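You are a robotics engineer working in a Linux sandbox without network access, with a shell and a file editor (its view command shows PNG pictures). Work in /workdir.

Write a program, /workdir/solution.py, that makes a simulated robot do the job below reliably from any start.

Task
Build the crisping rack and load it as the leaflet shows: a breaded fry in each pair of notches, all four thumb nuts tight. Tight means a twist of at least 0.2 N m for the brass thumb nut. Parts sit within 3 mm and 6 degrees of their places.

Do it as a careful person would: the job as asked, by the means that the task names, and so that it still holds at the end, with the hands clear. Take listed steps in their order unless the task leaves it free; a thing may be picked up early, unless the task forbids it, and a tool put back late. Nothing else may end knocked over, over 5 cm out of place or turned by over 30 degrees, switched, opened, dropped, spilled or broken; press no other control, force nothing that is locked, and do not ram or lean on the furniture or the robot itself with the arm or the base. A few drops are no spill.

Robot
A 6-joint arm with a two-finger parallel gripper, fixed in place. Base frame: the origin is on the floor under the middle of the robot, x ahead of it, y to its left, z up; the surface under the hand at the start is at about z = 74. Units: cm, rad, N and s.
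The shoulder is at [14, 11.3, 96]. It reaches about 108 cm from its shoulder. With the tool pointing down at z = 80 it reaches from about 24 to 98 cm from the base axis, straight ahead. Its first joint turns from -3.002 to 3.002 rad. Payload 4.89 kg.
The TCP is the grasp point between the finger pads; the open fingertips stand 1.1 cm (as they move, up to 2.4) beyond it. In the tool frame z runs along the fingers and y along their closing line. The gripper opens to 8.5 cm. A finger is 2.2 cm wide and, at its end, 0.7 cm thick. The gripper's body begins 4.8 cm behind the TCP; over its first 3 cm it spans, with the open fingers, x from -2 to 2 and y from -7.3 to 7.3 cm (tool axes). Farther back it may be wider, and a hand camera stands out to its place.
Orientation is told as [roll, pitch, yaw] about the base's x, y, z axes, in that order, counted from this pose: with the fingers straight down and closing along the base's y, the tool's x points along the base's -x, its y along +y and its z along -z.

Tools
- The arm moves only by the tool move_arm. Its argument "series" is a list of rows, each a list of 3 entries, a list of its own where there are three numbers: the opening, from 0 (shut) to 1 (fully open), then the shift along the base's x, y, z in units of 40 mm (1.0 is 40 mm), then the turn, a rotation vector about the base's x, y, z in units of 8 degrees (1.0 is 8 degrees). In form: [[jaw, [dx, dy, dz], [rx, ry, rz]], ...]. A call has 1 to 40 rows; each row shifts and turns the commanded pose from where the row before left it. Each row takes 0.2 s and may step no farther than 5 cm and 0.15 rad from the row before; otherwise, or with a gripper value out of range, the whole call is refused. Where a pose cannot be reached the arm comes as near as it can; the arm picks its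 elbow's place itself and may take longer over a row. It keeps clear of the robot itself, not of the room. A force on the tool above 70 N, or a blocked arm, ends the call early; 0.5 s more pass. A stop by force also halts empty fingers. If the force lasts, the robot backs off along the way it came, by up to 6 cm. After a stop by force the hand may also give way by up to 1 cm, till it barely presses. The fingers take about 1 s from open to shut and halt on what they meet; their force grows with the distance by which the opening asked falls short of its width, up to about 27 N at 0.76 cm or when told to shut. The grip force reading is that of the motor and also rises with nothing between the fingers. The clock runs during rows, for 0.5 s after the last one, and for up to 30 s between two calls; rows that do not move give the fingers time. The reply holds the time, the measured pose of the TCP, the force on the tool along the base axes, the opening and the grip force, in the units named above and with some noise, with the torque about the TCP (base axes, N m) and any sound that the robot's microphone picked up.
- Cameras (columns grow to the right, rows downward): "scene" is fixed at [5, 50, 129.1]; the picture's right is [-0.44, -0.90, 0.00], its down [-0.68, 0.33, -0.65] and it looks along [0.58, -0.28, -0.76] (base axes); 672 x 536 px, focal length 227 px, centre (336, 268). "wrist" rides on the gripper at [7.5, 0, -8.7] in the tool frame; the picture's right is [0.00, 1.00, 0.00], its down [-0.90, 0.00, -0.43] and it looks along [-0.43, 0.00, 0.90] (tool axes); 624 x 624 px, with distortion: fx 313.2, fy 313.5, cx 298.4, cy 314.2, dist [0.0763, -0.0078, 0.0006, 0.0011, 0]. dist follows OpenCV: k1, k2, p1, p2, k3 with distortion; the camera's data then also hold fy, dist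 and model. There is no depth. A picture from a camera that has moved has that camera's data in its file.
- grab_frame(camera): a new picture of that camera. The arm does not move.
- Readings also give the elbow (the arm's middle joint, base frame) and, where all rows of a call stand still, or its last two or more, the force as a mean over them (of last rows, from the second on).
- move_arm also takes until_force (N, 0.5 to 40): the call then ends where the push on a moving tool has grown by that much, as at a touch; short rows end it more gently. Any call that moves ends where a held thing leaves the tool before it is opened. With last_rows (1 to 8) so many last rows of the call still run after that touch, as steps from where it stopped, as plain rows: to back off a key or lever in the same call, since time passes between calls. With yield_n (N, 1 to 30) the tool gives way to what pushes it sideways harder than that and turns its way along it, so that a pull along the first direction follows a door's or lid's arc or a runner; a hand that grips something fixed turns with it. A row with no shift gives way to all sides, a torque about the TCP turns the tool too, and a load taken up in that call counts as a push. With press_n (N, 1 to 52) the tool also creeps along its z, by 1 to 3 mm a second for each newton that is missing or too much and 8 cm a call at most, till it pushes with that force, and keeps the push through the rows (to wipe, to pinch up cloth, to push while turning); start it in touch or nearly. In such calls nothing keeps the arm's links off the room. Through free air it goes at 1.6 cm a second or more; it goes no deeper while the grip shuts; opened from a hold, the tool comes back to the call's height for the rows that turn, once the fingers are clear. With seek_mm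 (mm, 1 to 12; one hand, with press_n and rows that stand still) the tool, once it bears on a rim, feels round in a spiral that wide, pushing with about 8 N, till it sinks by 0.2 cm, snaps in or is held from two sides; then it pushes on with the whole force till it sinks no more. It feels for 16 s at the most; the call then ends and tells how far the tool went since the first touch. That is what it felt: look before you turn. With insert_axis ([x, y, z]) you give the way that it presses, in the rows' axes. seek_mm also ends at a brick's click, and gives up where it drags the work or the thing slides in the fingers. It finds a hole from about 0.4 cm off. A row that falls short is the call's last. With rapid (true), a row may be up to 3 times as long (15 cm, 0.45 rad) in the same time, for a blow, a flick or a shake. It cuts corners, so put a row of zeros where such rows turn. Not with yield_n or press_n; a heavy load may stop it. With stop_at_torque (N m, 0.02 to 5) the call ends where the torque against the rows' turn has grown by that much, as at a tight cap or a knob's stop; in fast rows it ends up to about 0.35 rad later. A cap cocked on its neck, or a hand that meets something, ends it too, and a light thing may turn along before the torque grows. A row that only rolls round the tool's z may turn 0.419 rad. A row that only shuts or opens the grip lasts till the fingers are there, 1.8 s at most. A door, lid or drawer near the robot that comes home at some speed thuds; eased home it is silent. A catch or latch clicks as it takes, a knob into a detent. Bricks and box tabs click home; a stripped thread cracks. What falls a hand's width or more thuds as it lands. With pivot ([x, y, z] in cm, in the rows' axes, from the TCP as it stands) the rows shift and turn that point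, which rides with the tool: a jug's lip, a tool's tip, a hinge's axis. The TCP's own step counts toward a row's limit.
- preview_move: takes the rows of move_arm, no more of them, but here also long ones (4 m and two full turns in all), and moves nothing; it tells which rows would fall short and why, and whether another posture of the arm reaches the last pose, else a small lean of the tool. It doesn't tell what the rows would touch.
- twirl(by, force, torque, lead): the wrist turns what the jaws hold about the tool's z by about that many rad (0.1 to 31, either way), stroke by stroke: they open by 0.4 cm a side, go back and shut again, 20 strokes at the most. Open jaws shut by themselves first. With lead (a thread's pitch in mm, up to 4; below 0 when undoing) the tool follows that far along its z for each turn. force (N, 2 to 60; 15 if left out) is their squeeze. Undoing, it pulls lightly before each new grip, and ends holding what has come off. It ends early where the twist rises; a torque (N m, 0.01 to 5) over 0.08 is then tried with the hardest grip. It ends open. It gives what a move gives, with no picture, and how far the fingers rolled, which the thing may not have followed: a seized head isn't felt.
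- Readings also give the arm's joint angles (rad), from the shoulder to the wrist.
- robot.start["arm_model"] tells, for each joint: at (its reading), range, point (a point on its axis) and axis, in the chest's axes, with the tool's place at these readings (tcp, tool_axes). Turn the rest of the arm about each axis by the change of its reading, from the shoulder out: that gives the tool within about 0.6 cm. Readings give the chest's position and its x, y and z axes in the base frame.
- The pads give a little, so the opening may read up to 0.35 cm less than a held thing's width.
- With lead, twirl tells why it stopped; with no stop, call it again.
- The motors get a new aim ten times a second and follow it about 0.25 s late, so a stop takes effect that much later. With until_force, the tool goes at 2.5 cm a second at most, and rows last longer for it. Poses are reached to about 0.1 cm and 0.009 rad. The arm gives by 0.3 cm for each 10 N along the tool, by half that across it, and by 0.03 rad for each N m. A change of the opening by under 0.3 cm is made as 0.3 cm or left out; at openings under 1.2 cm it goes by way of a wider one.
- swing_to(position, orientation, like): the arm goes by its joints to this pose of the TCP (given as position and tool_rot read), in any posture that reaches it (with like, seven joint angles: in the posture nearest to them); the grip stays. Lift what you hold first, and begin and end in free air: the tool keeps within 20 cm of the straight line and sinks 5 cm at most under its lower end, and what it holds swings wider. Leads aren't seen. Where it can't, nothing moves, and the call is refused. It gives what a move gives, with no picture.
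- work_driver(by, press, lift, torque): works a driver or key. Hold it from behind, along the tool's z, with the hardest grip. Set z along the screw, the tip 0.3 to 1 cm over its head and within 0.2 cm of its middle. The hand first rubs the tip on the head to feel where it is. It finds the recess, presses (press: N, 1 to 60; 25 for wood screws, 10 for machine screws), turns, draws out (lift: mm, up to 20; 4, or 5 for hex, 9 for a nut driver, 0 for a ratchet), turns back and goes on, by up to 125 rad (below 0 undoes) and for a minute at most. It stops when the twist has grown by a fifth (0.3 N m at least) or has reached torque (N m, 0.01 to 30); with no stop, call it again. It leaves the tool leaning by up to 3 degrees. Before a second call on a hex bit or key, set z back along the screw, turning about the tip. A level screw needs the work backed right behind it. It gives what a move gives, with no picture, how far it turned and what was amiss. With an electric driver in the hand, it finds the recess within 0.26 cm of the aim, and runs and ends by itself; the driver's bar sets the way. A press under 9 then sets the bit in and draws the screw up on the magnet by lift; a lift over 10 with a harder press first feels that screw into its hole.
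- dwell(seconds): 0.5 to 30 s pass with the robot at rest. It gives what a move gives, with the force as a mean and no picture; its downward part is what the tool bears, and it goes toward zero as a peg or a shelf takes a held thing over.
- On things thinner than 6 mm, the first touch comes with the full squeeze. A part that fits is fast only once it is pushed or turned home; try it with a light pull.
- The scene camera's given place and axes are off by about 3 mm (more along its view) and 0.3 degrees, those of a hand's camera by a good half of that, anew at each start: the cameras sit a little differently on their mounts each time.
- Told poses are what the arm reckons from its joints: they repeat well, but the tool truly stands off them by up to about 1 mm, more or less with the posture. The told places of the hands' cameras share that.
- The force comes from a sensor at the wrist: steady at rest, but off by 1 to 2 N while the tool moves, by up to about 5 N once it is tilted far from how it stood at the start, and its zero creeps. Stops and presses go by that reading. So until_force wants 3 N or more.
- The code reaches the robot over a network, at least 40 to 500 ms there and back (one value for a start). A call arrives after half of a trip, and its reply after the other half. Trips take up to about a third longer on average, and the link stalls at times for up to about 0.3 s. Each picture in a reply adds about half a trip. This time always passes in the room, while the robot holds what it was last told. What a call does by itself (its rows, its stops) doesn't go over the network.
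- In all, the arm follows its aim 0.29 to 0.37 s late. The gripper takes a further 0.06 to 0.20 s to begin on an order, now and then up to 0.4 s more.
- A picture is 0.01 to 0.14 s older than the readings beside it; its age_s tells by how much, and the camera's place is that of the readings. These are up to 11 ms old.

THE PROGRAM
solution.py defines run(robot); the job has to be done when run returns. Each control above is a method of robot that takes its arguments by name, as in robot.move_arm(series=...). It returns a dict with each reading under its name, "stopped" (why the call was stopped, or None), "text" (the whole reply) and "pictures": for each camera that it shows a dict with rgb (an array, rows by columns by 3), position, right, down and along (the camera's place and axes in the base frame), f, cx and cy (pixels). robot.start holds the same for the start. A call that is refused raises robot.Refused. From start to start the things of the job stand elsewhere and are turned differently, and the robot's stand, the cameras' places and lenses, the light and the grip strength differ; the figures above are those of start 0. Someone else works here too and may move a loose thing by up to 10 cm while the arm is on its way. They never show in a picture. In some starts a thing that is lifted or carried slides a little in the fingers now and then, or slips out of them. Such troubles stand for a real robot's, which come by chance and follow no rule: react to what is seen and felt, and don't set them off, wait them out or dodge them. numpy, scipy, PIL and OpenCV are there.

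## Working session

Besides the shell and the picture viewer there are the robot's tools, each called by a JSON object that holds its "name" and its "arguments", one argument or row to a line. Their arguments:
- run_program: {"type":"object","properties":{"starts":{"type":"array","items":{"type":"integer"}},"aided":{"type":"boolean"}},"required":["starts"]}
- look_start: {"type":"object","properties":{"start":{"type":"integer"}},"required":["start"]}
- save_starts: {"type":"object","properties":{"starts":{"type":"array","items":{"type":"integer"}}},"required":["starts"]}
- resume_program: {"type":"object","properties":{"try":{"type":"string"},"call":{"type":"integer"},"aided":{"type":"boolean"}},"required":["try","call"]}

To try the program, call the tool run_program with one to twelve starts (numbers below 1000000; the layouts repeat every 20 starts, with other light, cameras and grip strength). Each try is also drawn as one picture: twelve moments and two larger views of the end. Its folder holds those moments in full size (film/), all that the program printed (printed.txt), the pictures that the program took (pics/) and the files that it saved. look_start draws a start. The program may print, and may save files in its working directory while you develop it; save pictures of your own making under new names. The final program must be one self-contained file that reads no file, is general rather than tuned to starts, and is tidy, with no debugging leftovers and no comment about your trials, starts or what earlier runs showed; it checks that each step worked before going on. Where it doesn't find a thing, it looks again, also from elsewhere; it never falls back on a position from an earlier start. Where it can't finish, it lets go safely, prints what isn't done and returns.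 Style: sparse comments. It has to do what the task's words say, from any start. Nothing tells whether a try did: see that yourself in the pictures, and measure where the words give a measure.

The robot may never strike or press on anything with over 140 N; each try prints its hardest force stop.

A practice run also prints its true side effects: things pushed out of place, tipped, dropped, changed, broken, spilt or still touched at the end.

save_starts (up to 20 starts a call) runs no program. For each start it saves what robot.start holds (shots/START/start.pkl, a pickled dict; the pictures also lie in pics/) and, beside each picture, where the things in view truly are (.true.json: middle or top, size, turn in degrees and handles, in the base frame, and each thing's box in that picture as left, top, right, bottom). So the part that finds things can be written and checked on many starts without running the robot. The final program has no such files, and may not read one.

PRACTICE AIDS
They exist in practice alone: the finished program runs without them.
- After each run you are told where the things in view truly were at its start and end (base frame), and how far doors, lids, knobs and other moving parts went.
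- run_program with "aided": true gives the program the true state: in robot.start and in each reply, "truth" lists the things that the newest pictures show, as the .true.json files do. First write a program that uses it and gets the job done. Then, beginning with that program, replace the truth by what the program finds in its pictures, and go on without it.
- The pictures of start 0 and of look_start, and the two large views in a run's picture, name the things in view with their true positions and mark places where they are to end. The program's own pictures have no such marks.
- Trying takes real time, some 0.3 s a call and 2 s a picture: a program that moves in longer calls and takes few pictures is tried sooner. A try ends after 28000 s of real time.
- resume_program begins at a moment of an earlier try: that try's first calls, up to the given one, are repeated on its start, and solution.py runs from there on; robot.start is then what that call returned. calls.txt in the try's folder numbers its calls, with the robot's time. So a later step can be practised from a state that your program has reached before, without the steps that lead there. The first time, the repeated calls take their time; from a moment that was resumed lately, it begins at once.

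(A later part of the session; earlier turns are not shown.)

```bash
cd /workdir && cat dev/digest.py && python3 dev/digest.py 022 | cut -c1-230 | head -120
```

```text
import sys,re,glob,numpy as np
for d in sorted(sum([glob.glob(f'/workdir/runs/{a}*') for a in sys.argv[1:]],[])):
    L=open(d+'/log.txt').read().split('\n'); print('==',d.split('/')[-1], re.sub(r'(\.\d)\d+',r'\1',L[-2][:150]))
    kind='';call='';S={};G=[];tw=[];cur=[]
    def say(x): print('  ',call,kind,x[:150])
    for i,l in enumerate(L):
        s=l.strip()
        m=re.match(r'#(\d+)',s)
        if m: call=m[0]
        m=re.match(r'> fill (\w+)',s)
        if m: kind=m[1]
        if s.startswith('mount'): print('  ',s[:60], re.sub(r'.*leaflet','leaflet',s), '| found', ''.join(sorted(x.strip()[0] for x in L[i+1:i+25] if re.match(r' +(rail|fry|spacer|thumb nut)<',x))))
        if 'left the tool' in s: say('DROP '+s[s.index('['):][:22]+re.search(r'in row \d+',s)[0] if 'in row' in s else 'DROP '+s)
        elif 'out of reach' in s or 'blocked' in s or 'sound' in s or 'heard' in s or 'above 70' in s: say(s[s.index('['):s.index(']')+1]+s[s.index(' gap'):][14:])
        if re.match(r'< (pick|place|thread_on|lay|check|tighten|search) -> False|< line_up -> None|> (put_back|stand_up|search)|= close_in.*None',s): say(s[:90])
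        if s.startswith('> spot_pan') and kind: say(s)
        if s.startswith('Traceback') or 'Error' in s or s.startswith('KEYS'): say(s)
        m=re.match(r'= see_held view -> (\w+) sup ([\d.]+) .* held <(\S+) (\S+) (\S+)\|(\S+) (\S+)',s)
        if m:
            S.setdefault('held '+kind,[]).append(float(m[2])); z0=dict(rail=1.82,fry=1.87,spacer=1.82,thumb=1.99)[kind]
            if m[1]=='False' or abs(float(m[3]))>0.2 or abs(float(m[5])-z0)>0.22 or abs(float(m[7]))>0.04: say('held x %s dz %.2f pitch %s sup %s'%(m[3],float(m[5])-z0,m[7],m[2]))
        m=re.match(r'= seated view (\w+).* -> \((\w+) (.*)\) sup ([\d.]+)',s)
        if m:
            S.setdefault('seat '+m[1],[]).append(float(m[4]))
            if m[2]!='True': say('seated False '+m[1]+' '+m[3]+' '+m[4])
        if s.startswith('= follow_pan view -> False'): say(s[:60])
        m=re.search(r'gap (1\.[5-9]\d*) ([\d.]+)',s)
        if m and kind=='fry' and 'move_arm 3 ' in s: G.append(float(m[2]))
        m=re.search(r'fingers rolled: (\S+)',s)
        if m: cur.append(float(m[1]))
        if s.startswith('< tighten') and cur: tw.append('%.0f/%d'%(sum(cur),len(cur))); cur=[]
    print('  ',' '.join('%s %.2f'%(k,min(v)) for k,v in S.items()),'| fry grip',(min(G),max(G)) if G else '',tw)
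== 022_start10 real 2398.7 {'grab_frame': 146.7, 'move_arm': 759.1, 'twirl': 1468.9} 26.6
   mount <0.05 -0.05 0.41|-0.000 -0.002 -0.002> pan <57.81 25.0 leaflet <74.24 38.82 74.00|0.000 0.000 -0.737> | found ffffffffrrrrsssstttt
   #134 spacer DROP [62.72, 14.23, 90.26] in row 7
   #134 spacer < line_up -> None
   #134 spacer < place -> False
   #134 spacer > search spacer
   #155 spacer < pick -> False
   #155 spacer > search spacer
   #190 rail DROP [22.68, 30.63, 85.53] in row 6
   #190 rail < line_up -> None
   #190 rail < place -> False
   #190 rail > search rail
   #275 fry DROP [88.05, 3.04, 77.19] [in row 3
   #280 fry < pick -> False
   #280 fry > search fry
   #290 fry DROP [80.08, -7.69, 77.09] in row 3
   #295 fry held x 0.00 dz 0.13 pitch -0.050 sup 1.00
   #341 fry held x -0.08 dz 0.44 pitch -0.092 sup 0.99
   held rail 0.82 seat rail 0.79 held fry 0.99 seat fry 0.74 held spacer 0.79 seat spacer 0.65 held thumb 0.96 seat thumb 0.77 | fry grip (0.0, 4.0) ['39/3', '38/3', '38/3', '38/3']
== 022_start11 real 2053.6 {'grab_frame': 111.0, 'move_arm': 575.1, 'twirl': 1347.4} 22.3
   mount <-0.03 -0.04 -0.13|-0.004 -0.002 -0.001> pan <51.66 17 leaflet <68.67 38.26 74.00|0.000 0.000 -0.748> | found ffffffffrrrrsssstttt
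   #92 fry DROP [69.54, 4.08, 77.11] [in row 3
   #238 thumb held x -0.49 dz 0.36 pitch -0.458 sup 1.00
   held rail 0.64 seat rail 0.73 held fry 1.00 seat fry 0.67 held spacer 0.90 seat spacer 0.57 held thumb 0.92 seat thumb 0.65 | fry grip (0.1, 3.3) ['39/3', '40/3', '38/3', '38/3']
== 022_start12 real 2161.8 {'grab_frame': 123.7, 'move_arm': 609.7, 'twirl': 1406.8} 23.2
   mount <-0.15 -0.09 0.11|0.002 -0.000 -0.001> pan <52.33 24.0 leaflet <68.72 38.07 74.00|0.000 0.000 -0.740> | found ffffffffrrrrsssstttt
   #262 fry DROP [71.84, -6.61, 77.17] in row 3
   #278 fry DROP [75.03, -10.78, 77.19]in row 3
   #283 fry held x -0.02 dz 0.27 pitch -0.052 sup 1.00
   #294 fry DROP [85.66, -2.56, 77.17] in row 3
   held rail 0.81 seat rail 0.80 held fry 1.00 seat fry 0.80 held spacer 0.84 seat spacer 0.69 held thumb 0.96 seat thumb 0.73 | fry grip (0.2, 3.7) ['38/3', '38/3', '39/3', '38/3']
== 022_start14 real 1214.7 {'grab_frame': 249.7, 'move_arm': 919.2} 49.6
   mount <-0.05 0.01 0.15|0.000 0.000 -0.005> pan <70.55 33.53  leaflet <83.83 42.71 74.00|0.000 0.000 -0.892> | found ffffffffrrrrsssstttt
   #39 rail DROP [67.88, 31.28, 89.32] in row 12
   #39 rail < line_up -> None
   #39 rail < place -> False
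   #39 rail > search rail
   #164 spacer seated False spacer <74.89 22.37 80.81|0.000 0.000 2.248> 0.72
   #166 spacer seated False spacer <74.98 22.44 80.99|0.000 0.000 2.249> 0.59
   #168 spacer seated False spacer <74.98 22.44 80.60|0.000 0.000 2.248> 0.70
   #168 spacer < check -> False
   #168 spacer > search spacer
   #185 spacer seated False spacer <74.84 22.32 80.76|0.000 0.000 2.246> 0.70
   #187 spacer seated False spacer <74.95 22.33 80.99|0.000 0.000 2.249> 0.58
   #189 spacer seated False spacer <74.95 22.35 80.63|0.000 0.000 2.249> 0.76
   #189 spacer < check -> False
   #189 spacer > search spacer
   #206 spacer seated False spacer <74.85 22.37 80.76|0.000 0.000 2.247> 0.73
   #208 spacer seated False spacer <74.96 22.37 81.02|0.000 0.000 2.248> 0.61
   #210 spacer seated False spacer <74.93 22.42 80.64|0.000 0.000 2.249> 0.78
   #210 spacer < check -> False
   #210 spacer > search spacer
   #227 spacer seated False spacer <74.90 22.42 80.73|0.000 0.000 2.247> 0.67
   #229 spacer seated False spacer <74.99 22.42 80.88|0.000 0.000 2.250> 0.53
   #231 spacer seated False spacer <74.98 22.47 80.40|0.000 0.000 2.249> 0.71
   #231 spacer < check -> False
   #231 spacer > search spacer
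   #243 spacer held x -0.09 dz 0.37 pitch -0.005 sup 0.89
   #248 spacer seated False spacer <74.85 22.31 80.80|0.000 0.000 2.246> 0.70
   #250 spacer seated False spacer <74.98 22.35 80.97|0.000 0.000 2.247> 0.54
   #252 spacer seated False spacer <74.97 22.39 80.59|0.000 0.000 2.249> 0.71
   #252 spacer < check -> False
   #252 spacer > search spacer
   #264 spacer held x -0.18 dz 0.24 pitch 0.005 sup 0.87
   #269 spacer seated False spacer <74.88 22.38 80.70|0.000 0.000 2.245> 0.68
   #271 spacer seated False spacer <74.96 22.41 80.92|0.000 0.000 2.250> 0.61
   #273 spacer seated False spacer <74.98 22.45 80.49|0.000 0.000 2.249> 0.65
   #273 spacer < check -> False
   #273 spacer > search spacer
   #290 spacer seated False spacer <74.90 22.41 80.72|0.000 0.000 2.246> 0.71
   #292 spacer seated False spacer <75.00 22.42 80.81|0.000 0.000 2.249> 0.65
   #294 spacer seated False spacer <74.97 22.45 80.49|0.000 0.000 2.249> 0.71
   #294 spacer < check -> False
   #294 spacer > search spacer
   #311 spacer seated False spacer <74.93 22.44 80.70|0.000 0.000 2.247> 0.70
   #313 spacer seated False spacer <75.02 22.41 80.89|0.000 0.000 2.249> 0.55
   #315 spacer seated False spacer <74.96 22.42 80.68|0.000 0.000 2.249> 0.70
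   #315 spacer < check -> False
   #315 spacer > search spacer
   #332 spacer seated False spacer <74.87 22.33 80.75|0.000 0.000 2.247> 0.68
   #334 spacer seated False spacer <74.97 22.35 80.95|0.000 0.000 2.249> 0.59
   #336 spacer seated False spacer <74.95 22.37 80.61|0.000 0.000 2.248> 0.71
   #336 spacer < check -> False
   #336 spacer > search spacer
   #353 spacer seated False spacer <74.86 22.32 80.79|0.000 0.000 2.248> 0.67
   #355 spacer seated False spacer <74.95 22.37 80.98|0.000 0.000 2.249> 0.61
   #357 spacer seated False spacer <74.96 22.36 80.67|0.000 0.000 2.249> 0.72
   #357 spacer < check -> False
   #357 spacer > search spacer
   #374 spacer seated False spacer <74.85 22.38 80.76|0.000 0.000 2.247> 0.73
   #376 spacer seated False spacer <74.93 22.41 80.93|0.000 0.000 2.249> 0.61
   #378 spacer seated False spacer <74.98 22.42 80.57|0.000 0.000 2.249> 0.71
   #378 spacer < check -> False
   #378 spacer > search spacer
   #395 spacer seated False spacer <74.88 22.40 80.72|0.000 0.000 2.246> 0.71
   #397 spacer seated False spacer <74.95 22.45 80.94|0.000 0.000 2.249> 0.63
   #399 spacer seated False spacer <74.97 22.43 80.62|0.000 0.000 2.248> 0.67
   #399 spacer < check -> False
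   #399 spacer > search spacer
   #416 spacer seated False spacer <74.91 22.40 80.72|0.000 0.000 2.246> 0.70
   #418 spacer seated False spacer <74.99 22.41 80.89|0.000 0.000 2.249> 0.57
   #420 spacer seated False spacer <74.97 22.43 80.53|0.000 0.000 2.249> 0.74
   #420 spacer < check -> False
   #420 spacer > search spacer
   #430 spacer DROP [74.81, 22.44, 89.93] in row 6
   #430 spacer < line_up -> None
   #430 spacer < place -> False
   #430 spacer > search spacer
   #434 spacer > search spacer
   #480 spacer < search -> False
   held rail 0.89 seat rail 0.71 held fry 1.00 seat fry 0.81 held spacer 0.77 seat spacer 0.53 | fry grip (2.5, 2.9) []
== 022_start8 real 2422.9 {'grab_frame': 174.6, 'move_arm': 777.7, 'twirl': 1436.8} 36.5
   mount <-0.05 0.05 -0.02|-0.000 -0.001 0.001> pan <78.93 27.0 leaflet <88.29 42.68 74.00|0.000 0.000 -0.920> | found ffffffffrrrrsssstttt
   #64 fry DROP [85.37, -1.52, 77.14] in row 3
   #69 fry held x -0.02 dz 0.27 pitch -0.065 sup 1.00
   #80 fry DROP [89.56, -4.54, 77.18] in row 3
   #85 fry held x -0.01 dz 0.26 pitch -0.067 sup 1.00
   #252 fry DROP [97.3, 6.16, 77.33] [0in row 3
   #257 fry held x 0.05 dz 0.46 pitch 0.088 sup 0.99
   #268 fry DROP [97.64, -10.87, 77.34]in row 3
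```

```bash
cd /workdir && python3 dev/digest.py 022_start8 022_start9 | cut -c1-200 | awk '!/search fry/' | head -70
```

```text
== 022_start8 real 2422.9 {'grab_frame': 174.6, 'move_arm': 777.7, 'twirl': 1436.8} 36.5
   mount <-0.05 0.05 -0.02|-0.000 -0.001 0.001> pan <78.93 27.0 leaflet <88.29 42.68 74.00|0.000 0.000 -0.920> | found ffffffffrrrrsssstttt
   #64 fry DROP [85.37, -1.52, 77.14] in row 3
   #69 fry held x -0.02 dz 0.27 pitch -0.065 sup 1.00
   #80 fry DROP [89.56, -4.54, 77.18] in row 3
   #85 fry held x -0.01 dz 0.26 pitch -0.067 sup 1.00
   #252 fry DROP [97.3, 6.16, 77.33] [0in row 3
   #257 fry held x 0.05 dz 0.46 pitch 0.088 sup 0.99
   #268 fry DROP [97.64, -10.87, 77.34]in row 3
   #275 fry held x 0.21 dz 0.67 pitch 0.203 sup 0.86
   #281 fry seated False fry <80.13 25.22 83.70|0.000 0.000 -2.350> 0.97
   #283 fry seated False fry <80.15 25.15 83.70|0.000 0.000 -2.351> 0.83
   #283 fry < check -> False
   #299 fry held x 0.02 dz 0.28 pitch -0.081 sup 0.96
   #310 fry DROP [101.19, 2.75, 77.49] in row 3
   #315 fry < pick -> False
   #331 fry held x -0.81 dz 0.22 pitch -0.879 sup 1.00
   #349 fry held x 0.04 dz 0.89 pitch 0.388 sup 0.95
   #355 fry seated False fry <73.82 31.32 83.70|0.000 0.000 -2.361> 0.82
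   #357 fry seated False fry <73.82 31.23 83.70|0.000 0.000 -2.358> 0.91
   #357 fry < check -> False
   #371 fry < pick -> False
   #422 fry < search -> False
   held rail 0.79 seat rail 0.80 held fry 0.86 seat fry 0.75 held spacer 0.85 seat spacer 0.66 held thumb 0.98 seat thumb 0.96 | fry grip (0.0, 4.1) ['38/3', '38/3', '38/3', '38/3']
== 022_start9 real 2752.6 {'grab_frame': 225.6, 'move_arm': 992.1, 'twirl': 1492.2} 46.2
   mount <0.15 0.04 0.08|0.002 0.002 0.001> pan <52.86 29.64 74 leaflet <69.39 44.03 74.00|0.000 0.000 -0.861> | found ffffffffrrrrsssstttt
   #249 fry DROP [82.43, 9.29, 77.67] [in row 1
   #249 fry < line_up -> None
   #249 fry < place -> False
   #257 fry DROP [71.46, 1.55, 77.13] [in row 3
   #262 fry < pick -> False
   #279 fry held x -0.01 dz 0.35 pitch -0.087 sup 1.00
   #304 fry DROP [85.52, 5.0, 77.23] [-in row 3
   #311 fry held x -0.02 dz 0.32 pitch -0.070 sup 1.00
   #337 fry < pick -> False
   #362 fry < pick -> False
   #387 fry < pick -> False
   #412 fry < pick -> False
   #437 fry < pick -> False
   #462 fry < pick -> False
   #487 fry < pick -> False
   #512 fry < pick -> False
   held rail 0.82 seat rail 0.79 held fry 1.00 seat fry 0.79 held spacer 0.89 seat spacer 0.66 held thumb 0.98 seat thumb 0.93 | fry grip (0.0, 40.6) ['38/3', '38/3', '38/3', '38/3']
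```

View /workdir/runs/022_start14/film.png

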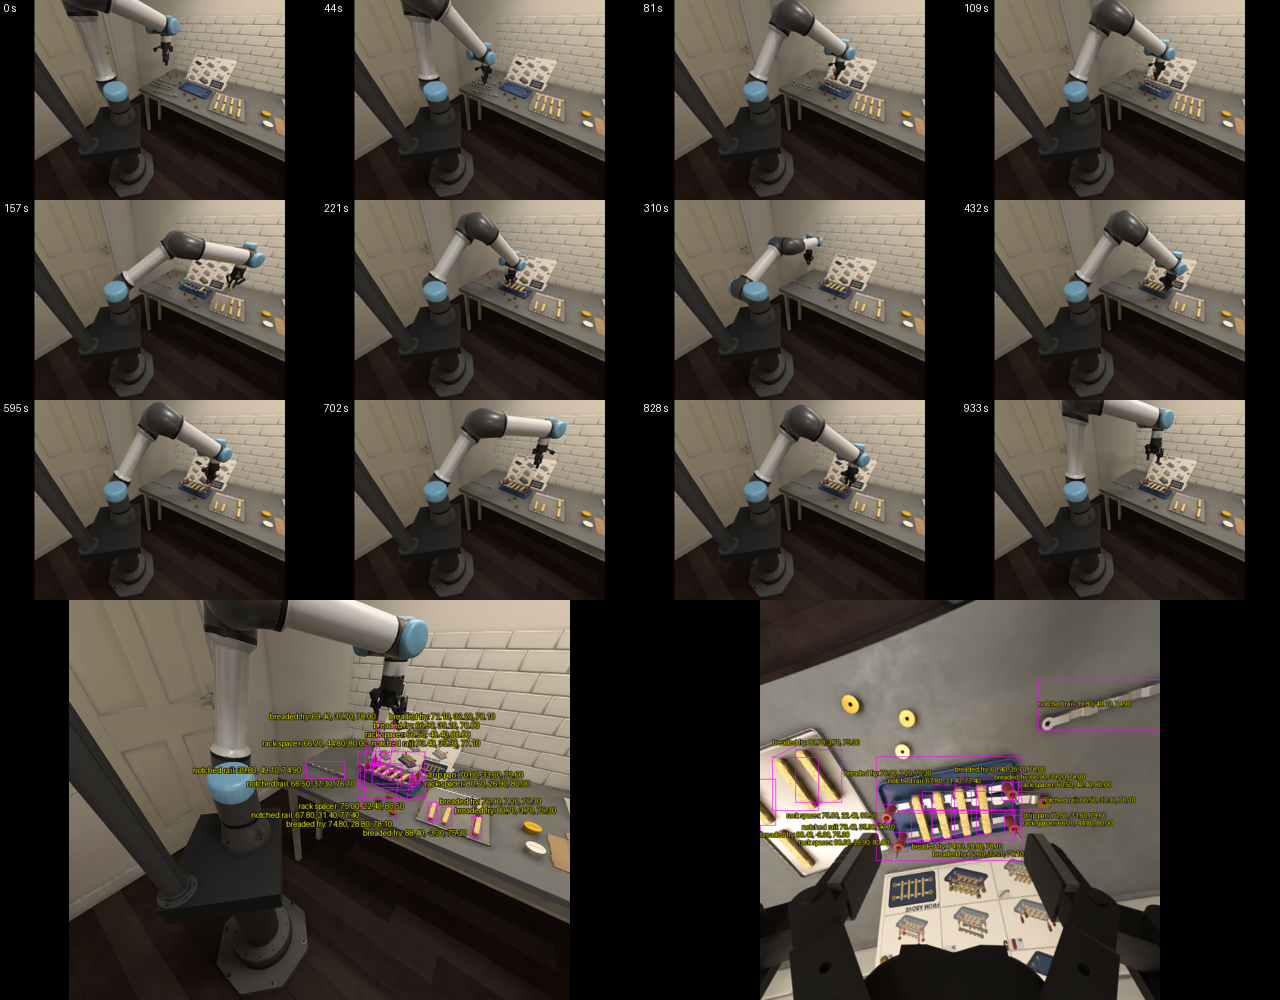

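```bash
cd /workdir && sed -n '/#244 /,/#264 /p' runs/022_start9/log.txt | cut -c1-260; echo ...; sed -n '/#329 /,/#339 /p' runs/022_start9/log.txt | cut -c1-260
```

```text
  #244 move_arm 10  t 1128.2 [82.47, 9.31, 88.81] [0.004, 0.0, 0.583] F [0.7, 1.0, 0.5] gap 3.29 0.0 
  #245 picture wrist
  stock 1 of ffff
  = close_in fry<82.44 9.30 75.30|0.000 0.000 0.586> <-6.60 0.00 9.70|0.000 0.000 1.571> -> (-5.51 <82.44 9.30 77.17|0.000 0.000 0.586> 3.30 0.00) 
  #246 move_arm 6  t 1130.5 [82.42, 9.28, 79.64] [-0.002, 0.0, 0.59] F [0.9, 0.5, 0.9] gap 3.29 0.0 
  #247 move_arm 5 {'until_force': 4.0} t 1132.3 [82.45, 9.26, 77.21] [0.0, 0.0, 0.59] F [0.9, 0.9, 1.0] gap 3.29 0.1 
  = lower <82.44 9.30 77.17|0.000 0.000 0.586> 4.00 -> 0.00 
  #248 move_arm 3  t 1135.0 [82.45, 9.27, 77.21] [0.0, 0.0, 0.59] F [0.9, 1.0, 0.9] gap 1.52 40.6 
 < pick -> True 
 > place <-6.60 0.00 9.70|0.000 0.000 1.571>
  > line_up <-6.60 0.00 9.70|0.000 0.000 1.571> 3.14
   #249 move_arm 8  t 1135.7 [82.43, 9.29, 77.67] [0.0, 0.0, 0.59] F [0.8, 0.5, 0.4] gap 1.68 0.1 stopped in row 1: the held thing left the tool; the commanded pose is now the measured one
  < line_up -> None 
 < place -> False 
 > search fry
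  #250 move_arm 7  t 1137.9 [82.43, 9.31, 88.94] [0.0, 0.0, 0.59] F [0.7, 0.5, 0.0] gap 1.68 0.0 
  #251 move_arm 6  t 1139.9 [86.35, 9.75, 94.95] [-0.003, 0.002, 0.12] F [0.8, 0.6, -0.2] gap 8.51 0.1 
  #252 picture wrist
  stock 2 of ffff
 < search {'everywhere': False} -> True 
 = choose fry (<-6.60 0.00 9.70|0.000 0.000 1.571> <-2.20 0.00 9.70|0.000 0.000 1.571> <2.20 0.00 9.70|0.000 0.000 1.571> <6.60 0.00 9.70|0.000 0.000 1.571>) -> (fry<71.52 1.54 75.30|0.000 0.000 0.631> <-6.60 0.00 9.70|0.000 0.000 1.571>) 
 > pick fry<71.52 1.54 75.30|0.000 0.000 0.631> <-6.60 0.00 9.70|0.000 0.000 1.571>
  #253 move_arm 8  t 1142.7 [71.56, 1.55, 87.63] [0.0, -0.003, 0.626] F [1.3, 1.1, 1.1] gap 3.29 0.1 
  #254 picture wrist
  stock 2 of ffff
  = close_in fry<71.46 1.54 75.30|0.000 0.000 0.637> <-6.60 0.00 9.70|0.000 0.000 1.571> -> (-5.45 <71.46 1.54 77.17|0.000 0.000 0.637> 3.30 0.00) 
  #255 move_arm 6  t 1145.0 [71.45, 1.55, 79.6] [0.0, -0.002, 0.635] F [0.5, 0.8, 1.2] gap 3.29 0.1 
  #256 move_arm 5 {'until_force': 4.0} t 1146.8 [71.47, 1.55, 77.13] [0.0, -0.002, 0.635] F [0.8, 0.7, 0.9] gap 3.29 0.0 
  = lower <71.46 1.54 77.17|0.000 0.000 0.637> 4.00 -> 0.00 
  #257 move_arm 3  t 1148.8 [71.46, 1.55, 77.13] [0.0, -0.004, 0.635] F [0.7, 0.8, 1.1] gap 1.68 0.1 stopped in row 3: the held thing left the tool; the commanded pose is now the measured one
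  #258 move_arm 3  t 1150.6 [71.46, 1.55, 77.13] [0.0, -0.002, 0.635] F [0.9, 0.7, 0.8] gap 3.29 0.0 
  #259 move_arm 3  t 1152.4 [71.46, 1.55, 77.13] [0.0, -0.002, 0.635] F [1.0, 0.6, 1.1] gap 1.61 0.2 
  #260 move_arm 3  t 1154.2 [71.46, 1.55, 77.13] [0.0, -0.002, 0.635] F [0.8, 0.6, 0.9] gap 3.29 0.0 
  #261 move_arm 3  t 1156.0 [71.46, 1.55, 77.13] [0.0, -0.004, 0.635] F [0.8, 0.8, 0.7] gap 1.52 0.6 
  #262 move_arm 3  t 1157.8 [71.46, 1.55, 77.13] [0.0, -0.002, 0.635] F [0.9, 0.7, 1.0] gap 3.31 0.0 
 < pick -> False 
 > search fry
  #263 move_arm 8  t 1160.2 [71.44, 1.59, 88.95] [0.0, -0.004, 0.635] F [1.1, 0.5, 0.1] gap 3.31 0.1 
  #264 move_arm 7  t 1162.4 [75.48, 1.68, 95.01] [0.002, 0.002, 0.021] F [0.8, 0.6, 0.3] gap 8.51 0.1 
...
  #329 picture wrist
  stock 1 of f
  = close_in fry<71.49 1.56 75.30|0.000 0.000 0.634> <6.60 0.00 9.70|0.000 0.000 1.571> -> (-1.53 <71.49 1.56 77.17|0.000 0.000 0.634> 3.30 0.00) 
  #330 move_arm 6  t 1283.0 [71.55, 1.59, 79.59] [-0.004, 0.002, 0.63] F [1.4, 0.9, 1.2] gap 3.29 0.1 
  #331 move_arm 5 {'until_force': 4.0} t 1284.8 [71.53, 1.59, 77.16] [-0.004, 0.002, 0.63] F [1.0, 0.9, 1.1] gap 3.29 0.0 
  = lower <71.49 1.56 77.17|0.000 0.000 0.634> 4.00 -> 0.00 
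  #332 move_arm 3  t 1286.4 [71.53, 1.6, 77.16] [-0.004, 0.002, 0.639] F [1.1, 0.9, 1.1] gap 1.68 0.1 
  #333 move_arm 3  t 1288.2 [71.53, 1.59, 77.16] [-0.004, 0.002, 0.639] F [1.1, 1.0, 1.2] gap 3.29 0.1 
  #334 move_arm 3  t 1290.0 [71.53, 1.59, 77.16] [-0.004, 0.002, 0.639] F [1.3, 0.9, 1.3] gap 1.61 0.0 
  #335 move_arm 3  t 1291.9 [71.53, 1.59, 77.16] [-0.004, 0.002, 0.639] F [1.3, 0.8, 1.2] gap 3.29 0.1 
  #336 move_arm 3  t 1293.7 [71.53, 1.6, 77.16] [-0.004, 0.002, 0.639] F [1.0, 0.8, 1.3] gap 1.61 0.1 
  #337 move_arm 3  t 1295.5 [71.53, 1.59, 77.16] [-0.004, 0.002, 0.639] F [1.2, 1.0, 1.1] gap 3.29 0.0 
 < pick -> False 
 > search fry
  #338 move_arm 8  t 1297.9 [71.55, 1.61, 88.81] [-0.004, 0.002, 0.639] F [1.3, 0.7, 0.3] gap 3.29 0.1 
  #339 move_arm 7  t 1300.1 [75.45, 1.66, 95.01] [0.0, -0.002, 0.028] F [1.0, 0.8, 0.4] gap 8.51 0.0 
```

```bash
cd /workdir && for r in runs/022_*; do echo $r; awk '/> fill fry/{f=1} /> fill (rail|spacer|thumb)/{f=0} f && /move_arm 3  t/' $r/log.txt | awk '{for(i=1;i<=NF;i++) if($i=="gap") g=$(i+1)"/"$(i+2); d=($0~/left the tool/)?"D":""; printf "%s:%s%s ", $1,g,d}'; echo; done
```

```text
runs/022_start10
#50:1.76/4.0 #56:2.83/0.1 #58:8.52/0.1 #64:1.76/3.0 #70:2.83/0.0 #72:8.52/0.0 #78:1.76/3.4 #84:2.83/0.0 #86:8.48/0.0 #92:1.76/2.2 #98:2.83/0.0 #100:8.52/0.0 #275:1.96/1.2D #276:3.28/0.0 #277:1.6/0.1 #278:3.28/0.1 #279:1.6/0.0 #280:3.28/0.1 #290:1.72/0.0D #291:3.28/0.0 #292:1.68/2.0 #298:2.83/0.0 #306:1.76/3.3 #312:2.83/0.1 #320:1.76/2.9 #326:2.83/0.0 #334:1.6/0.1 #335:3.31/0.1 #336:1.6/0.1 #337:3.31/0.0 #338:1.56/1.3 #344:2.83/0.1 
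runs/022_start11
#50:1.77/2.1 #56:2.85/0.0 #58:8.52/0.2 #64:1.77/2.3 #70:2.85/0.1 #72:8.52/0.1 #78:1.77/1.7 #84:2.85/0.1 #86:8.52/0.0 #92:1.68/0.1D #93:3.27/0.1 #94:1.65/1.7 #100:2.85/0.0 #102:8.52/0.0 #253:1.77/3.3 #259:2.85/0.1 #267:1.77/2.7 #273:2.85/0.1 #281:1.77/2.0 #287:2.85/0.0 #295:1.77/3.0 #301:2.85/0.0 
runs/022_start12
#50:1.77/2.6 #56:2.83/0.0 #58:8.47/0.0 #64:1.77/3.7 #70:2.83/0.1 #72:8.51/0.1 #78:1.77/2.5 #84:2.83/0.0 #86:8.51/0.0 #92:1.77/2.8 #98:2.83/0.1 #100:8.51/0.1 #248:1.77/3.6 #254:2.83/0.1 #262:1.92/0.7D #263:3.29/0.0 #264:1.6/0.8 #270:2.79/0.1 #278:2.2/1.3D #279:3.29/0.1 #280:1.6/1.4 #286:2.79/0.1 #294:1.73/0.2D #295:3.33/0.0 #296:1.63/1.4 #302:2.83/0.0 
runs/022_start14
#61:1.75/2.5 #67:2.85/0.1 #69:8.51/0.0 #75:1.75/2.6 #81:2.85/0.1 #83:8.51/0.0 #89:1.75/2.9 #95:2.85/0.0 #97:8.47/0.0 #103:1.75/2.5 #109:2.85/0.0 #111:8.51/0.0 
runs/022_start8
#50:1.75/3.3 #56:2.83/0.1 #58:8.5/0.1 #64:1.93/0.9D #65:3.36/0.1 #66:1.61/1.5 #72:2.8/0.0 #74:8.47/0.0 #80:2.31/0.4D #81:3.29/0.0 #82:1.61/1.5 #88:2.8/0.1 #90:8.47/0.1 #96:1.75/4.1 #102:2.8/0.0 #104:8.5/0.0 #252:1.89/0.8D #253:3.29/0.1 #254:1.65/0.8 #260:2.83/0.0 #268:1.65/0.0D #269:3.33/0.0 #270:1.65/0.1 #271:3.33/0.0 #272:1.61/1.0 #278:2.76/0.0 #292:1.65/0.1 #293:3.33/0.0 #294:1.65/0.0 #295:3.33/0.1 #296:1.61/1.3 #302:2.76/0.1 #310:1.65/0.0D #311:3.36/0.0 #312:1.65/0.1 #313:3.36/0.0 #314:1.57/0.5 #315:3.29/0.0 #328:1.75/3.3 #334:2.83/0.0 #342:1.68/0.1 #343:3.29/0.0 #344:1.61/0.1 #345:3.29/0.0 #346:1.57/2.1 #352:2.83/0.0 #366:1.65/0.1 #367:3.33/0.1 #368:1.65/0.0 #369:3.33/0.0 #370:1.57/0.7 #371:3.25/0.2 #393:8.5/0.0 
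runs/022_start9
#50:1.77/3.1 #56:2.83/0.1 #58:8.51/0.1 #64:1.77/3.5 #70:2.83/0.1 #72:8.51/0.1 #78:1.77/2.7 #84:2.83/0.1 #86:8.51/0.0 #92:1.77/3.7 #98:2.81/0.0 #100:8.49/0.0 #248:1.52/40.6 #257:1.68/0.1D #258:3.29/0.0 #259:1.61/0.2 #260:3.29/0.0 #261:1.52/0.6 #262:3.31/0.0 #272:1.73/0.1 #273:3.31/0.1 #274:1.61/0.1 #275:3.31/0.1 #276:1.56/1.4 #282:2.83/0.0 #290:1.77/3.2 #296:2.83/0.0 #304:1.91/1.3D #305:3.29/0.1 #306:1.61/0.7 #307:3.29/0.1 #308:1.56/2.2 #314:2.83/0.0 #318:8.49/0.1 #332:1.68/0.1 #333:3.29/0.1 #334:1.61/0.0 #335:3.29/0.1 #336:1.61/0.1 #337:3.29/0.0 #357:1.61/0.0 #358:3.31/0.1 #359:1.61/0.1 #360:3.31/0.1 #361:1.56/0.4 #362:3.31/0.1 #382:1.68/0.0 #383:3.29/0.1 #384:1.56/0.0 #385:3.29/0.0 #386:1.56/0.1 #387:3.29/0.1 #407:1.61/0.0 #408:3.31/0.1 #409:1.61/0.0 #410:3.31/0.0 #411:1.52/0.3 #412:3.31/0.0 #432:1.68/0.0 #433:3.29/0.0 #434:1.61/0.1 #435:3.29/0.0 #436:1.52/0.6 #437:3.31/0.1 #457:1.63/0.1 #458:3.31/0.1 #459:1.63/0.0 #460:3.31/0.0 #461:1.52/0.0 #462:3.31/0.0 #482:1.63/0.0 #483:3.31/0.1 #484:1.63/0.0 #485:3.31/0.0 #486:1.56/0.1 #487:3.36/0.1 #507:1.61/0.0 #508:3.31/0.1 #509:1.61/0.1 #510:3.31/0.0 #511:1.52/0.6 #512:3.31/0.1 
```

```bash
cd /workdir && ls dev/*.py | tr '\n' ' '; echo; ls runs | tr '\n' ' '; echo; for r in runs/0{0,1,2}*; do [ -f $r/log.txt ] || continue; case $r in runs/022*) continue;; esac; o=$(awk '/> fill fry/{f=1} /> fill (rail|spacer|thumb)/{f=0} /twirl/{if(!t)printf "|TW| "; t=1} f && /move_arm [0-9]+  t/ {for(i=1;i<=NF;i++) if($i=="gap") {g=$(i+1); F=$(i+2)}; d=($0~/left the tool/)?"D":""; if (pg>2.9 && pg<3.6 && g<2.5) printf "%s/%s%s ", g,F,d; pg=g}' $r/log.txt); [ -n "$o" ] && echo "$r $o"; done; grep -h "gap 1.[2-4][0-9] [0-9][0-9]\.\|gap 2.[5-8][0-9] [0-9][0-9]\." runs/022_start9/log.txt | awk '{for(i=1;i<=NF;i++) if($i=="gap")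 printf "%s/%s ", $(i+1),$(i+2)}' | cut -c1-500
```

```text
dev/base.py dev/cam.py dev/collect.py dev/digest.py dev/ed.py dev/exp2.py dev/exp3.py dev/exp4.py dev/exp5.py dev/lib.py dev/loglib.py dev/mo.py dev/mont.py dev/off.py dev/p1_head.py dev/p2a_view.py dev/p2b_parts.py dev/p2c_find.py dev/p3_arm.py dev/p4_job.py dev/p9_dev.py dev/quick.py dev/show.py dev/t1.py dev/t10.py dev/t11.py dev/t12.py dev/t13.py dev/t14.py dev/t15.py dev/t16.py dev/t17.py dev/t2.py dev/t20.py dev/t21.py dev/t22.py dev/t23.py dev/t24.py dev/t25.py dev/t26.py dev/t27.py dev/t28.py dev/t29.py dev/t3.py dev/t4.py dev/t5.py dev/t6.py dev/t7.py dev/t8.py dev/t9.py 
002_start1 003_start0 004_start0 005_start0 006_start0 007_start0 008_start11 008_start12 008_start13 008_start18 008_start19 008_start4 008_start7 008_start8 009_start4 010_start0 011_start4 012_start11 012_start13 012_start19 012_start7 013_start11 013_start19 013_start39 013_start4 014_start19 014_start39 014_start4 014_start59 015_start19 016_start19 017_start11 017_start19 017_start39 017_start4 018_start101 018_start102 018_start103 018_start105 018_start106 018_start108 018_start109 018_start111 019_start0 019_start109 020_start101 020_start103 021_start102 021_start106 022_start10 022_start11 022_start12 022_start14 022_start8 022_start9 
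runs/009_start4 1.76/3.1 1.76/2.9 1.76/3.6 1.76/3.0 |TW| 
runs/012_start11 1.77/1.9 1.77/2.2 1.77/2.8 1.77/3.3 
runs/012_start13 1.76/3.2 1.76/3.9 1.76/4.4 1.76/4.6 1.76/3.3 1.76/4.1 1.76/4.4 1.76/4.5 1.76/4.4 1.76/4.6 
runs/012_start19 2.16/1.5D 1.76/3.3 1.76/3.2 1.76/3.2 1.76/3.6 1.6/0.1D 1.76/3.6 1.76/3.6 1.64/1.1 
runs/012_start7 1.75/3.4 1.75/4.0 1.75/4.0 1.75/4.2 1.71/4.8 1.75/5.4 1.75/4.2 1.75/4.3 
runs/018_start101 1.75/2.9 1.75/3.1 1.75/3.4 1.75/2.8 
runs/018_start102 1.75/2.8 1.75/3.0 1.75/3.9 1.75/3.7 2.35/1.1D 1.63/0.1 1.61/1.3 1.73/0.0D 1.63/0.8 1.75/3.3 1.75/3.8 
runs/018_start103 1.76/2.7 1.76/3.7 1.76/4.0 1.76/4.4 1.68/0.0D 1.64/2.1 1.76/3.7 1.76/3.6 1.76/3.6 
runs/018_start105 1.77/1.6 1.77/1.8 1.77/1.8 1.77/1.8 1.77/2.2 1.77/1.8 1.77/2.1 1.77/2.0 
runs/018_start106 1.76/3.1 1.76/3.6 1.76/4.4 1.76/4.0 1.89/1.4D 1.56/0.0 1.56/0.1 1.76/2.1 1.76/2.8 1.76/3.4 1.64/0.1 1.64/0.0 1.56/1.0 
runs/018_start108 1.76/2.9 1.76/3.2 1.76/3.1 1.76/3.0 1.72/0.1D 1.68/1.8 1.76/2.3 1.76/2.9 
runs/018_start109 1.76/2.3 1.76/3.2 1.76/2.8 1.76/2.5 
runs/018_start111 1.76/2.6 1.76/3.0 1.76/2.9 1.76/3.4 
2.65/42.8 2.65/42.6 2.65/42.9 2.65/43.2 2.65/42.5 2.65/42.8 2.65/43.1 2.65/42.6 2.65/42.8 2.65/42.8 2.69/43.0 2.69/43.0 2.69/42.1 2.69/42.5 2.69/42.7 2.69/42.7 2.69/42.7 2.69/43.1 2.69/43.0 2.69/43.3 
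```

```bash
cd /workdir && for f in dev/exp1.py dev/exp2.py dev/exp3.py dev/exp4.py; do echo "== $f"; [ -f $f ] && grep -n -i "fry\|fries\|squeeze" $f | head -8; done; grep -l "1\.66\|squeeze" dev/*.py
```

```text
== dev/exp1.py
== dev/exp2.py
7:    fries = {tuple(t['centre']): t for t in T if 'fry' in t['name']}
8:    fries = sorted(fries.values(), key=lambda t: arm.polar(t['centre'])[0])
10:    for t, plan in zip(fries, plans):
== dev/exp3.py
11:    fries = {tuple(t['centre']): t for t in T if 'fry' in t['name']}
12:    fries = sorted(fries.values(), key=lambda t: arm.polar(t['centre'])[0])
21:    for t in fries:
== dev/exp4.py
7:    fries = {tuple(t['centre']): t for t in T if 'fry' in t['name']}
8:    fries = sorted(fries.values(), key=lambda t: arm.polar(t['centre'])[0])
9:    for t in fries:
dev/exp4.py
dev/p4_job.py
```

```bash
cd /workdir && cat dev/exp2.py dev/exp3.py dev/exp4.py; for r in runs/00[3-7]* runs/010* runs/011*; do echo "== $r"; head -c 900 $r/printed.txt; done
```

```text
def run(robot):
    arm = Arm(robot); rng = np.random.default_rng(1)
    out = open('log.txt', 'w')
    T = robot.start['truth']
    if isinstance(T, dict): T = T.get('things') or [x for v in T.values() for x in (v.get('things', []) if isinstance(v, dict) else v)]
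    fries = {tuple(t['centre']): t for t in T if 'fry' in t['name']}
    fries = sorted(fries.values(), key=lambda t: arm.polar(t['centre'])[0])
    plans = [[1.95, 1.62], [1.62], [2.4, 1.95, 1.62], [1.95, 1.62], [2.05, 1.72], [2.4, 1.95, 1.62], [1.95, 1.62], [1.62]]
    for t, plan in zip(fries, plans):
        yaw = np.radians(t['yaw'] + 90); az = arm.polar(t['centre'])[1]
        yaw = az + wrap(yaw - az, np.pi)
        G = tool_pose(t['centre'][:2] + [77.17], yaw)
        if arm.slack(G) < 0: continue
        arm.move(at_height(arm.aim, max(arm.aim[2, 3], 90)), at_height(G, 90), opening=3.3); arm.move(G, step=2.0)
        out.write('%s %s\n' % (plan, t['centre'])); weak = 0
        for k in range(16):
            P = shifted(G, rng.uniform(-0.1, 0.1, 3)); P[:3, :3] = pose(yaw=rng.uniform(-0.015, 0.015))[:3, :3] @ P[:3, :3]
            arm.move(P)
            res = []
            for o in plan + [3.3]:
                t0 = arm.reply['time']
                arm.grip(o)
                res.append('%.2f/%.1f%s(%.1f)' % (arm.gap, arm.reply['grip_force'], '!' if arm.reply['stopped'] else '', arm.reply['time'] - t0))
                if o == plan[-1] and arm.reply['grip_force'] < 0.5: weak += 1
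            out.write('   ' + ' '.join(res) + '\n'); out.flush()
            if weak > 1: break
    arm.move(at_height(arm.aim, 95))

import os
def run(robot):
    arm = Arm(robot); rng = np.random.default_rng(1)
    for which in range(20):
        try: os.mkdir('/tmp/exp3_%d' % which); break
        except FileExistsError: pass
    out = open('/tmp/exp3_%d/log.txt' % which, 'w')
    T = robot.start['truth']
    if isinstance(T, dict): T = T.get('things') or [x for v in T.values() for x in (v.get('things', []) if isinstance(v, dict) else v)]
    fries = {tuple(t['centre']): t for t in T if 'fry' in t['name']}
    fries = sorted(fries.values(), key=lambda t: arm.polar(t['centre'])[0])
    def moving(openings, d=0.03):
        rows = [[o / 8.5, [0, 0, (d if k % 2 == 0 else -d)], [0, 0, 0]] for k, o in enumerate(openings)]
        arm.reply = robot.move_arm(series=rows); arm.opening = openings[-1]
    plans = [lambda: moving([1.62] * 6),
             lambda: moving([2.9, 2.6, 2.3, 2.1, 1.95, 1.85, 1.75, 1.68, 1.62, 1.62, 1.62, 1.62]),
             lambda: arm.grip(1.5),
             lambda: moving([1.62, 1.62], 0.01)]
    out.write('plan %d\n' % which)
    for t in fries:
        yaw = np.radians(t['yaw'] + 90); az = arm.polar(t['centre'])[1]
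        yaw = az + wrap(yaw - az, np.pi)
        G = tool_pose(t['centre'][:2] + [77.17], yaw)
        if arm.slack(G) < 0: continue
        arm.move(at_height(arm.aim, max(arm.aim[2, 3], 82)), at_height(G, 82), opening=3.3); arm.move(G, step=2.0)
        res = []
        for k in range(3):
            P = shifted(G, rng.uniform(-0.1, 0.1, 3)); P[:3, :3] = pose(yaw=rng.uniform(-0.015, 0.015))[:3, :3] @ P[:3, :3]
            arm.move(P)
            t0 = arm.reply['time']
            plans[which % 4]()
            for n in range(3):
                if n: arm.reply = robot.dwell(seconds=0.5)
                res.append('%.1f:%.2f/%.1f%s' % (arm.reply['time'] - t0, arm.gap, arm.reply['grip_force'], '!' if arm.reply['stopped'] else ''))
            arm.forget()
            arm.grip(3.3); res.append('|')
        out.write('   ' + ' '.join(res) + '\n'); out.flush()
    arm.move(at_height(arm.aim, 95))

def run(robot):
    arm = Arm(robot); rng = np.random.default_rng(2)
    out = open('log.txt', 'w')
    T = robot.start['truth']
    if isinstance(T, dict): T = T.get('things') or [x for v in T.values() for x in (v.get('things', []) if isinstance(v, dict) else v)]
    fries = {tuple(t['centre']): t for t in T if 'fry' in t['name']}
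    fries = sorted(fries.values(), key=lambda t: arm.polar(t['centre'])[0])
    for t in fries:
        yaw = np.radians(t['yaw'] + 90); az = arm.polar(t['centre'])[1]
        yaw = az + wrap(yaw - az, np.pi)
        G = tool_pose(t['centre'][:2] + [77.17], yaw)
        if arm.slack(G) < 0: continue
        arm.move(at_height(arm.aim, max(arm.aim[2, 3], 82)), at_height(G, 82), opening=3.3); arm.move(G, step=2.0)
        res = []; state = np.zeros(4)
        kinds = ['first'] + list(rng.permutation(['lat', 'lat', 'along', 'along', 'yaw', 'yaw', 'rest', 'z', 'z', 'plain']))
        for kind in kinds:
            if kind == 'lat': state[1] = 0.4 - state[1]
            if kind == 'along': state[0] = 2.3 - state[0]
            if kind == 'yaw': state[3] = 0.07 - state[3]
            if kind == 'z': state[2] = 0.4 - state[2]
            if kind == 'rest': robot.dwell(seconds=10)
            P = G @ pose((state[0], state[1], -state[2]), state[3])
            arm.move(P)
            t0 = arm.reply['time']
            arm.grip(1.66)
            res.append('%s %.2f/%.1f%s(%.1f)' % (kind, arm.gap, arm.reply['grip_force'], '!' if arm.reply['stopped'] else '', arm.reply['time'] - t0))
            bad = arm.reply['stopped'] or arm.reply['grip_force'] > 8 or abs(arm.gap - 1.77) > 0.07
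            if bad: robot.dwell(seconds=1.5)
            arm.grip(3.3)
            if bad: res.append('FAIL'); break
        out.write('   ' + ' '.join(res) + '\n'); out.flush()
    arm.move(at_height(arm.aim, 95))
== runs/003_start0
time: 3.5
position: [58.37, 29.71, 103.32]
tool_rot: [-0.004, -0.436, 0.822]
ft_force: [0.2, -0.6, 1.5]
torque: [0.0, 0.1, 0.0]
finger_gap: 8.51
grip_force: 0.1
joint angles: [0.188, 0.091, 0.0, 1.916, 2.368, 1.319, -0.588]
elbow: [9.71, 1.42, 138.3]
joints allow a turn about the tool's z of: [3.491, -2.443]
chest position: [-0.0, 0.01, 95.99]
chest axes: [[1.0, 0.0001, 0.0], [-0.0001, 1.0, 0.0], [0.0, 0.0, 1.0]] [] ['stopped', 'text', 'time', 'position', 'tool_rot', 'ft_force', 'torque', 'finger_gap', 'grip_force', 'joint angles', 'elbow', "joints allow a turn about the tool's z of", 'chest position', 'chest axes', 'truth', 'pictures']
taken ['wrist'] ['stopped', 'text', 'taken', 'truth', 'pictures']
time: 5.4
position: [59.38, 42.52, 101.38]
tool_rot: [-0.002, -0.436, 0.822]
ft_force: [-0.1, -0.6, 1.4]
torque: [0.01, 0.07, 0.01]
finger_gap: 8.51
grip_force: 0.0
joint angles: [0.415, 0.== runs/004_start0
leaf [69.77, 41.92, 93.15] [-0.004, -0.608, 0.876] None
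leaf [77.49, 35.42, 93.17] [-0.002, -0.611, 0.876] None
leaf [79.09, 40.63, 101.17] [-0.005, -0.609, 0.876] None
leaf [71.42, 47.0, 101.15] [-0.007, -0.61, 0.876] None
pan [54.62, 25.32, 109.9] [0.0, -0.002, 0.876] None
pan [54.56, 25.39, 99.94] [0.0, 0.002, 0.875] None
pan [54.47, 25.37, 91.91] [0.0, 0.002, 0.876] None
posts [45.72, 32.79, 88.95] [-0.004, 0.002, 0.875] None
posts [47.64, 35.06, 88.96] [0.0, 0.004, 0.876] None
rail [26.51, 41.99, 94.96] [-0.007, 0.0, 0.96] None
rail [26.51, 41.95, 81.95] [-0.003, 0.003, 0.96] None
rail [20.44, 47.08, 78.9] [-0.007, 0.002, 0.958] None
rail [32.67, 36.78, 78.97] [0.003, -0.002, 0.96] None
railside [19.16, 35.02, 85.18] [0.002, -0.49, 0.958] None
nuts [43.88, 13.74, 91.17] [0.002, 0.117, 0.869] None
nuts [43.85, 13.85, 81.21] [-0.002, 0.119, 0.869] None
fries [79.86, 0.79, 98.22] [0.0,== runs/005_start0
 [35. 35. 92.] -> 4.0 [34.86, 34.95, 91.95] [-0.005, -0.003, 0.869] [0.9, -0.5, 1.1] [0.07, 0.12, 0.0] 8.51 0.1 stop=None []
dwell 5.2 [34.9, 34.92, 91.96] [-0.004, -0.003, 0.867] [1.2, -0.3, 1.0] [0.04, 0.16, 0.0] 8.51 0.0 stop=None ['mean force: [1.04, -0.48, 0.86]']
dwell 6.3 [34.9, 34.92, 91.96] [-0.004, -0.003, 0.867] [1.2, -0.7, 0.8] [0.11, 0.16, 0.0] 8.51 0.1 stop=None ['mean force: [1.05, -0.51, 0.85]']
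dwell 9.0 [34.9, 34.92, 91.96] [-0.004, -0.003, 0.867] [1.1, -0.6, 1.0] [0.09, 0.14, 0.0] 8.51 0.0 stop=None ['mean force: [1.06, -0.49, 0.86]']
fix [35. 35. 92.] -> 9.9 [35.07, 35.02, 91.96] [0.005, -0.002, 0.876] [0.4, -0.5, 0.9] [0.06, 0.06, -0.01] 8.51 0.1 stop=None []
fix [35. 35. 92.] -> 10.9 [34.97, 35.06, 91.99] [0.003, 0.007, 0.876] [0.3, -0.7, 0.6] [0.11, 0.05, 0.0] 8.51 0.1 stop=None []
fix [35. 35. 92.] -> 11.8 [34.94, 34.95, 92.06] [-0.006, -0.005, 0.867] [0.4, 0.2, 0== runs/006_start0
 [45. 25. 95.] -> 3.5 [45.01, 25.02, 95.02] [-0.002, 0.0, 0.878] [0.9, 0.0, 0.8] [-0.01, 0.13, 0.0] 8.51 0.1 stop=None []
   J [0.278, 0.005, 0.0, 2.079, 2.087, 1.573, -0.599]
0.8747 [45. 25. 95.] -> 4.4 [45.03, 24.98, 95.03] [-0.002, 0.0, 0.878] [0.7, -0.3, 0.5] [0.03, 0.1, 0.0] 8.51 0.1 stop=None []
   J [0.278, 0.005, 0.0, 2.079, 2.086, 1.573, -0.6]
0.8767 [45. 25. 95.] -> 5.4 [45.03, 24.98, 95.02] [-0.002, 0.0, 0.878] [1.0, -0.6, 0.6] [0.08, 0.14, 0.0] 8.51 0.0 stop=None []
   J [0.278, 0.005, 0.0, 2.079, 2.086, 1.573, -0.6]
0.8787 [45. 25. 95.] -> 6.3 [45.03, 24.98, 95.02] [-0.002, 0.0, 0.878] [0.9, -0.2, 0.5] [0.03, 0.13, 0.0] 8.51 0.0 stop=None []
   J [0.278, 0.005, 0.0, 2.079, 2.086, 1.573, -0.6]
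0.8807 [45. 25. 95.] -> 7.3 [45.03, 24.98, 95.02] [-0.002, 0.0, 0.878] [0.9, -0.4, 0.5] [0.05, 0.13, 0.0] 8.51 0.1 stop=None []
   J [0.278, 0.005, 0.0, 2.079, 2.086, 1.573, -0.6]
0.882== runs/007_start0
 [26.5 41.9 92. ] -> 4.7 [26.41, 41.83, 91.92] [0.0, -0.002, -0.613] [0.3, 0.5, 0.5] [-0.07, 0.03, 0.0] 3.01 0.1 stop=None []
 [26.5  41.9  76.65] -> 6.6 [26.5, 41.88, 76.62] [-0.002, -0.002, -0.613] [0.8, -0.4, 0.4] [0.06, 0.11, 0.02] 3.01 0.0 stop=None []
 [26.5  41.9  76.65] -> 8.4 [26.5, 41.86, 76.59] [0.0, -0.002, -0.613] [1.1, 0.1, 0.8] [0.02, 0.11, -0.01] 1.41 27.0 stop=None ['mean force: [1.07, -0.08, 0.73]']
 [26.5 41.9 91. ] -> 10.3 [26.51, 41.87, 90.93] [-0.002, -0.002, -0.613] [0.6, -0.6, -1.1] [0.09, 0.08, -0.01] 1.41 26.6 stop=None []
 [56.81 28.06 91.  ] -> 13.4 [56.9, 28.03, 90.92] [0.0, 0.0, -0.696] [0.2, -0.3, -0.3] [0.03, 0.02, 0.0] 1.41 27.1 stop=None []
 [56.81 28.06 88.5 ] -> 14.3 [56.88, 28.06, 88.48] [0.0, 0.0, -0.696] [0.4, -0.1, -0.6] [0.01, 0.06, 0.01] 1.41 26.8 stop=None []
in [56.81 28.06 86.5 ] -> 16.5 [56.87, 28.06, 86.4] [0.0, -0.002, -0.698] [0.1, -0.3, -== runs/010_start0
== runs/011_start4
```

```bash
cd /workdir && for r in runs/010* runs/011* runs/013* runs/014* runs/015* runs/016* runs/017*; do echo "== $r $(head -c 60 $r/log.txt 2>/dev/null | head -1)"; done; ls /tmp/exp3_* 2>/dev/null | head -20
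```

```text
== runs/010_start0 77 -2.4 0.4 ['stopped', 'text', 'would fall short', 'picture
== runs/011_start4 [ 40.  -65.  129.1]
== runs/013_start11 [1.62] 1.77/3.9 1.77/3.3 1.77/2.8 1.77/2.5 1.77/2.4 1.77/2.9
== runs/013_start19 [1.62] 2.56/0.1! 1.68/0.0 1.68/0.1 1.68/0.1 1.68/0.0 1.68/0.
== runs/013_start39 [1.62] 1.76/3.5 1.76/3.5 1.76/3.0 1.76/3.1 1.76/3.4 1.76/3.0
== runs/013_start4 [1.62] 1.76/2.9 1.76/2.7 1.76/3.6 1.76/2.7 1.76/3.4 1.76/2.5
== runs/014_start19 [1.95, 1.62] [52.6, -50.8, 75.3]
== runs/014_start39 [1.95, 1.62] [52.6, -50.8, 75.3]
== runs/014_start4 [1.95, 1.62] [58.1, -2.6, 75.3]
== runs/014_start59 [1.95, 1.62] [52.6, -50.8, 75.3]
== runs/015_start19 
== runs/016_start19 
== runs/017_start11    first 1.68/0.1!(1.8) FAIL
== runs/017_start19    first 1.76/3.4(1.6) along 1.76/2.8(1.6) lat 1.76/3.3(1.7)
== runs/017_start39    first 1.76/3.2(1.8) along 1.76/3.9(1.7) lat 1.76/3.4(2.1)
== runs/017_start4    first 1.76/3.2(2.1) along 1.76/2.7(2.1) lat 1.76/2.1(2.1)
log.txt
```

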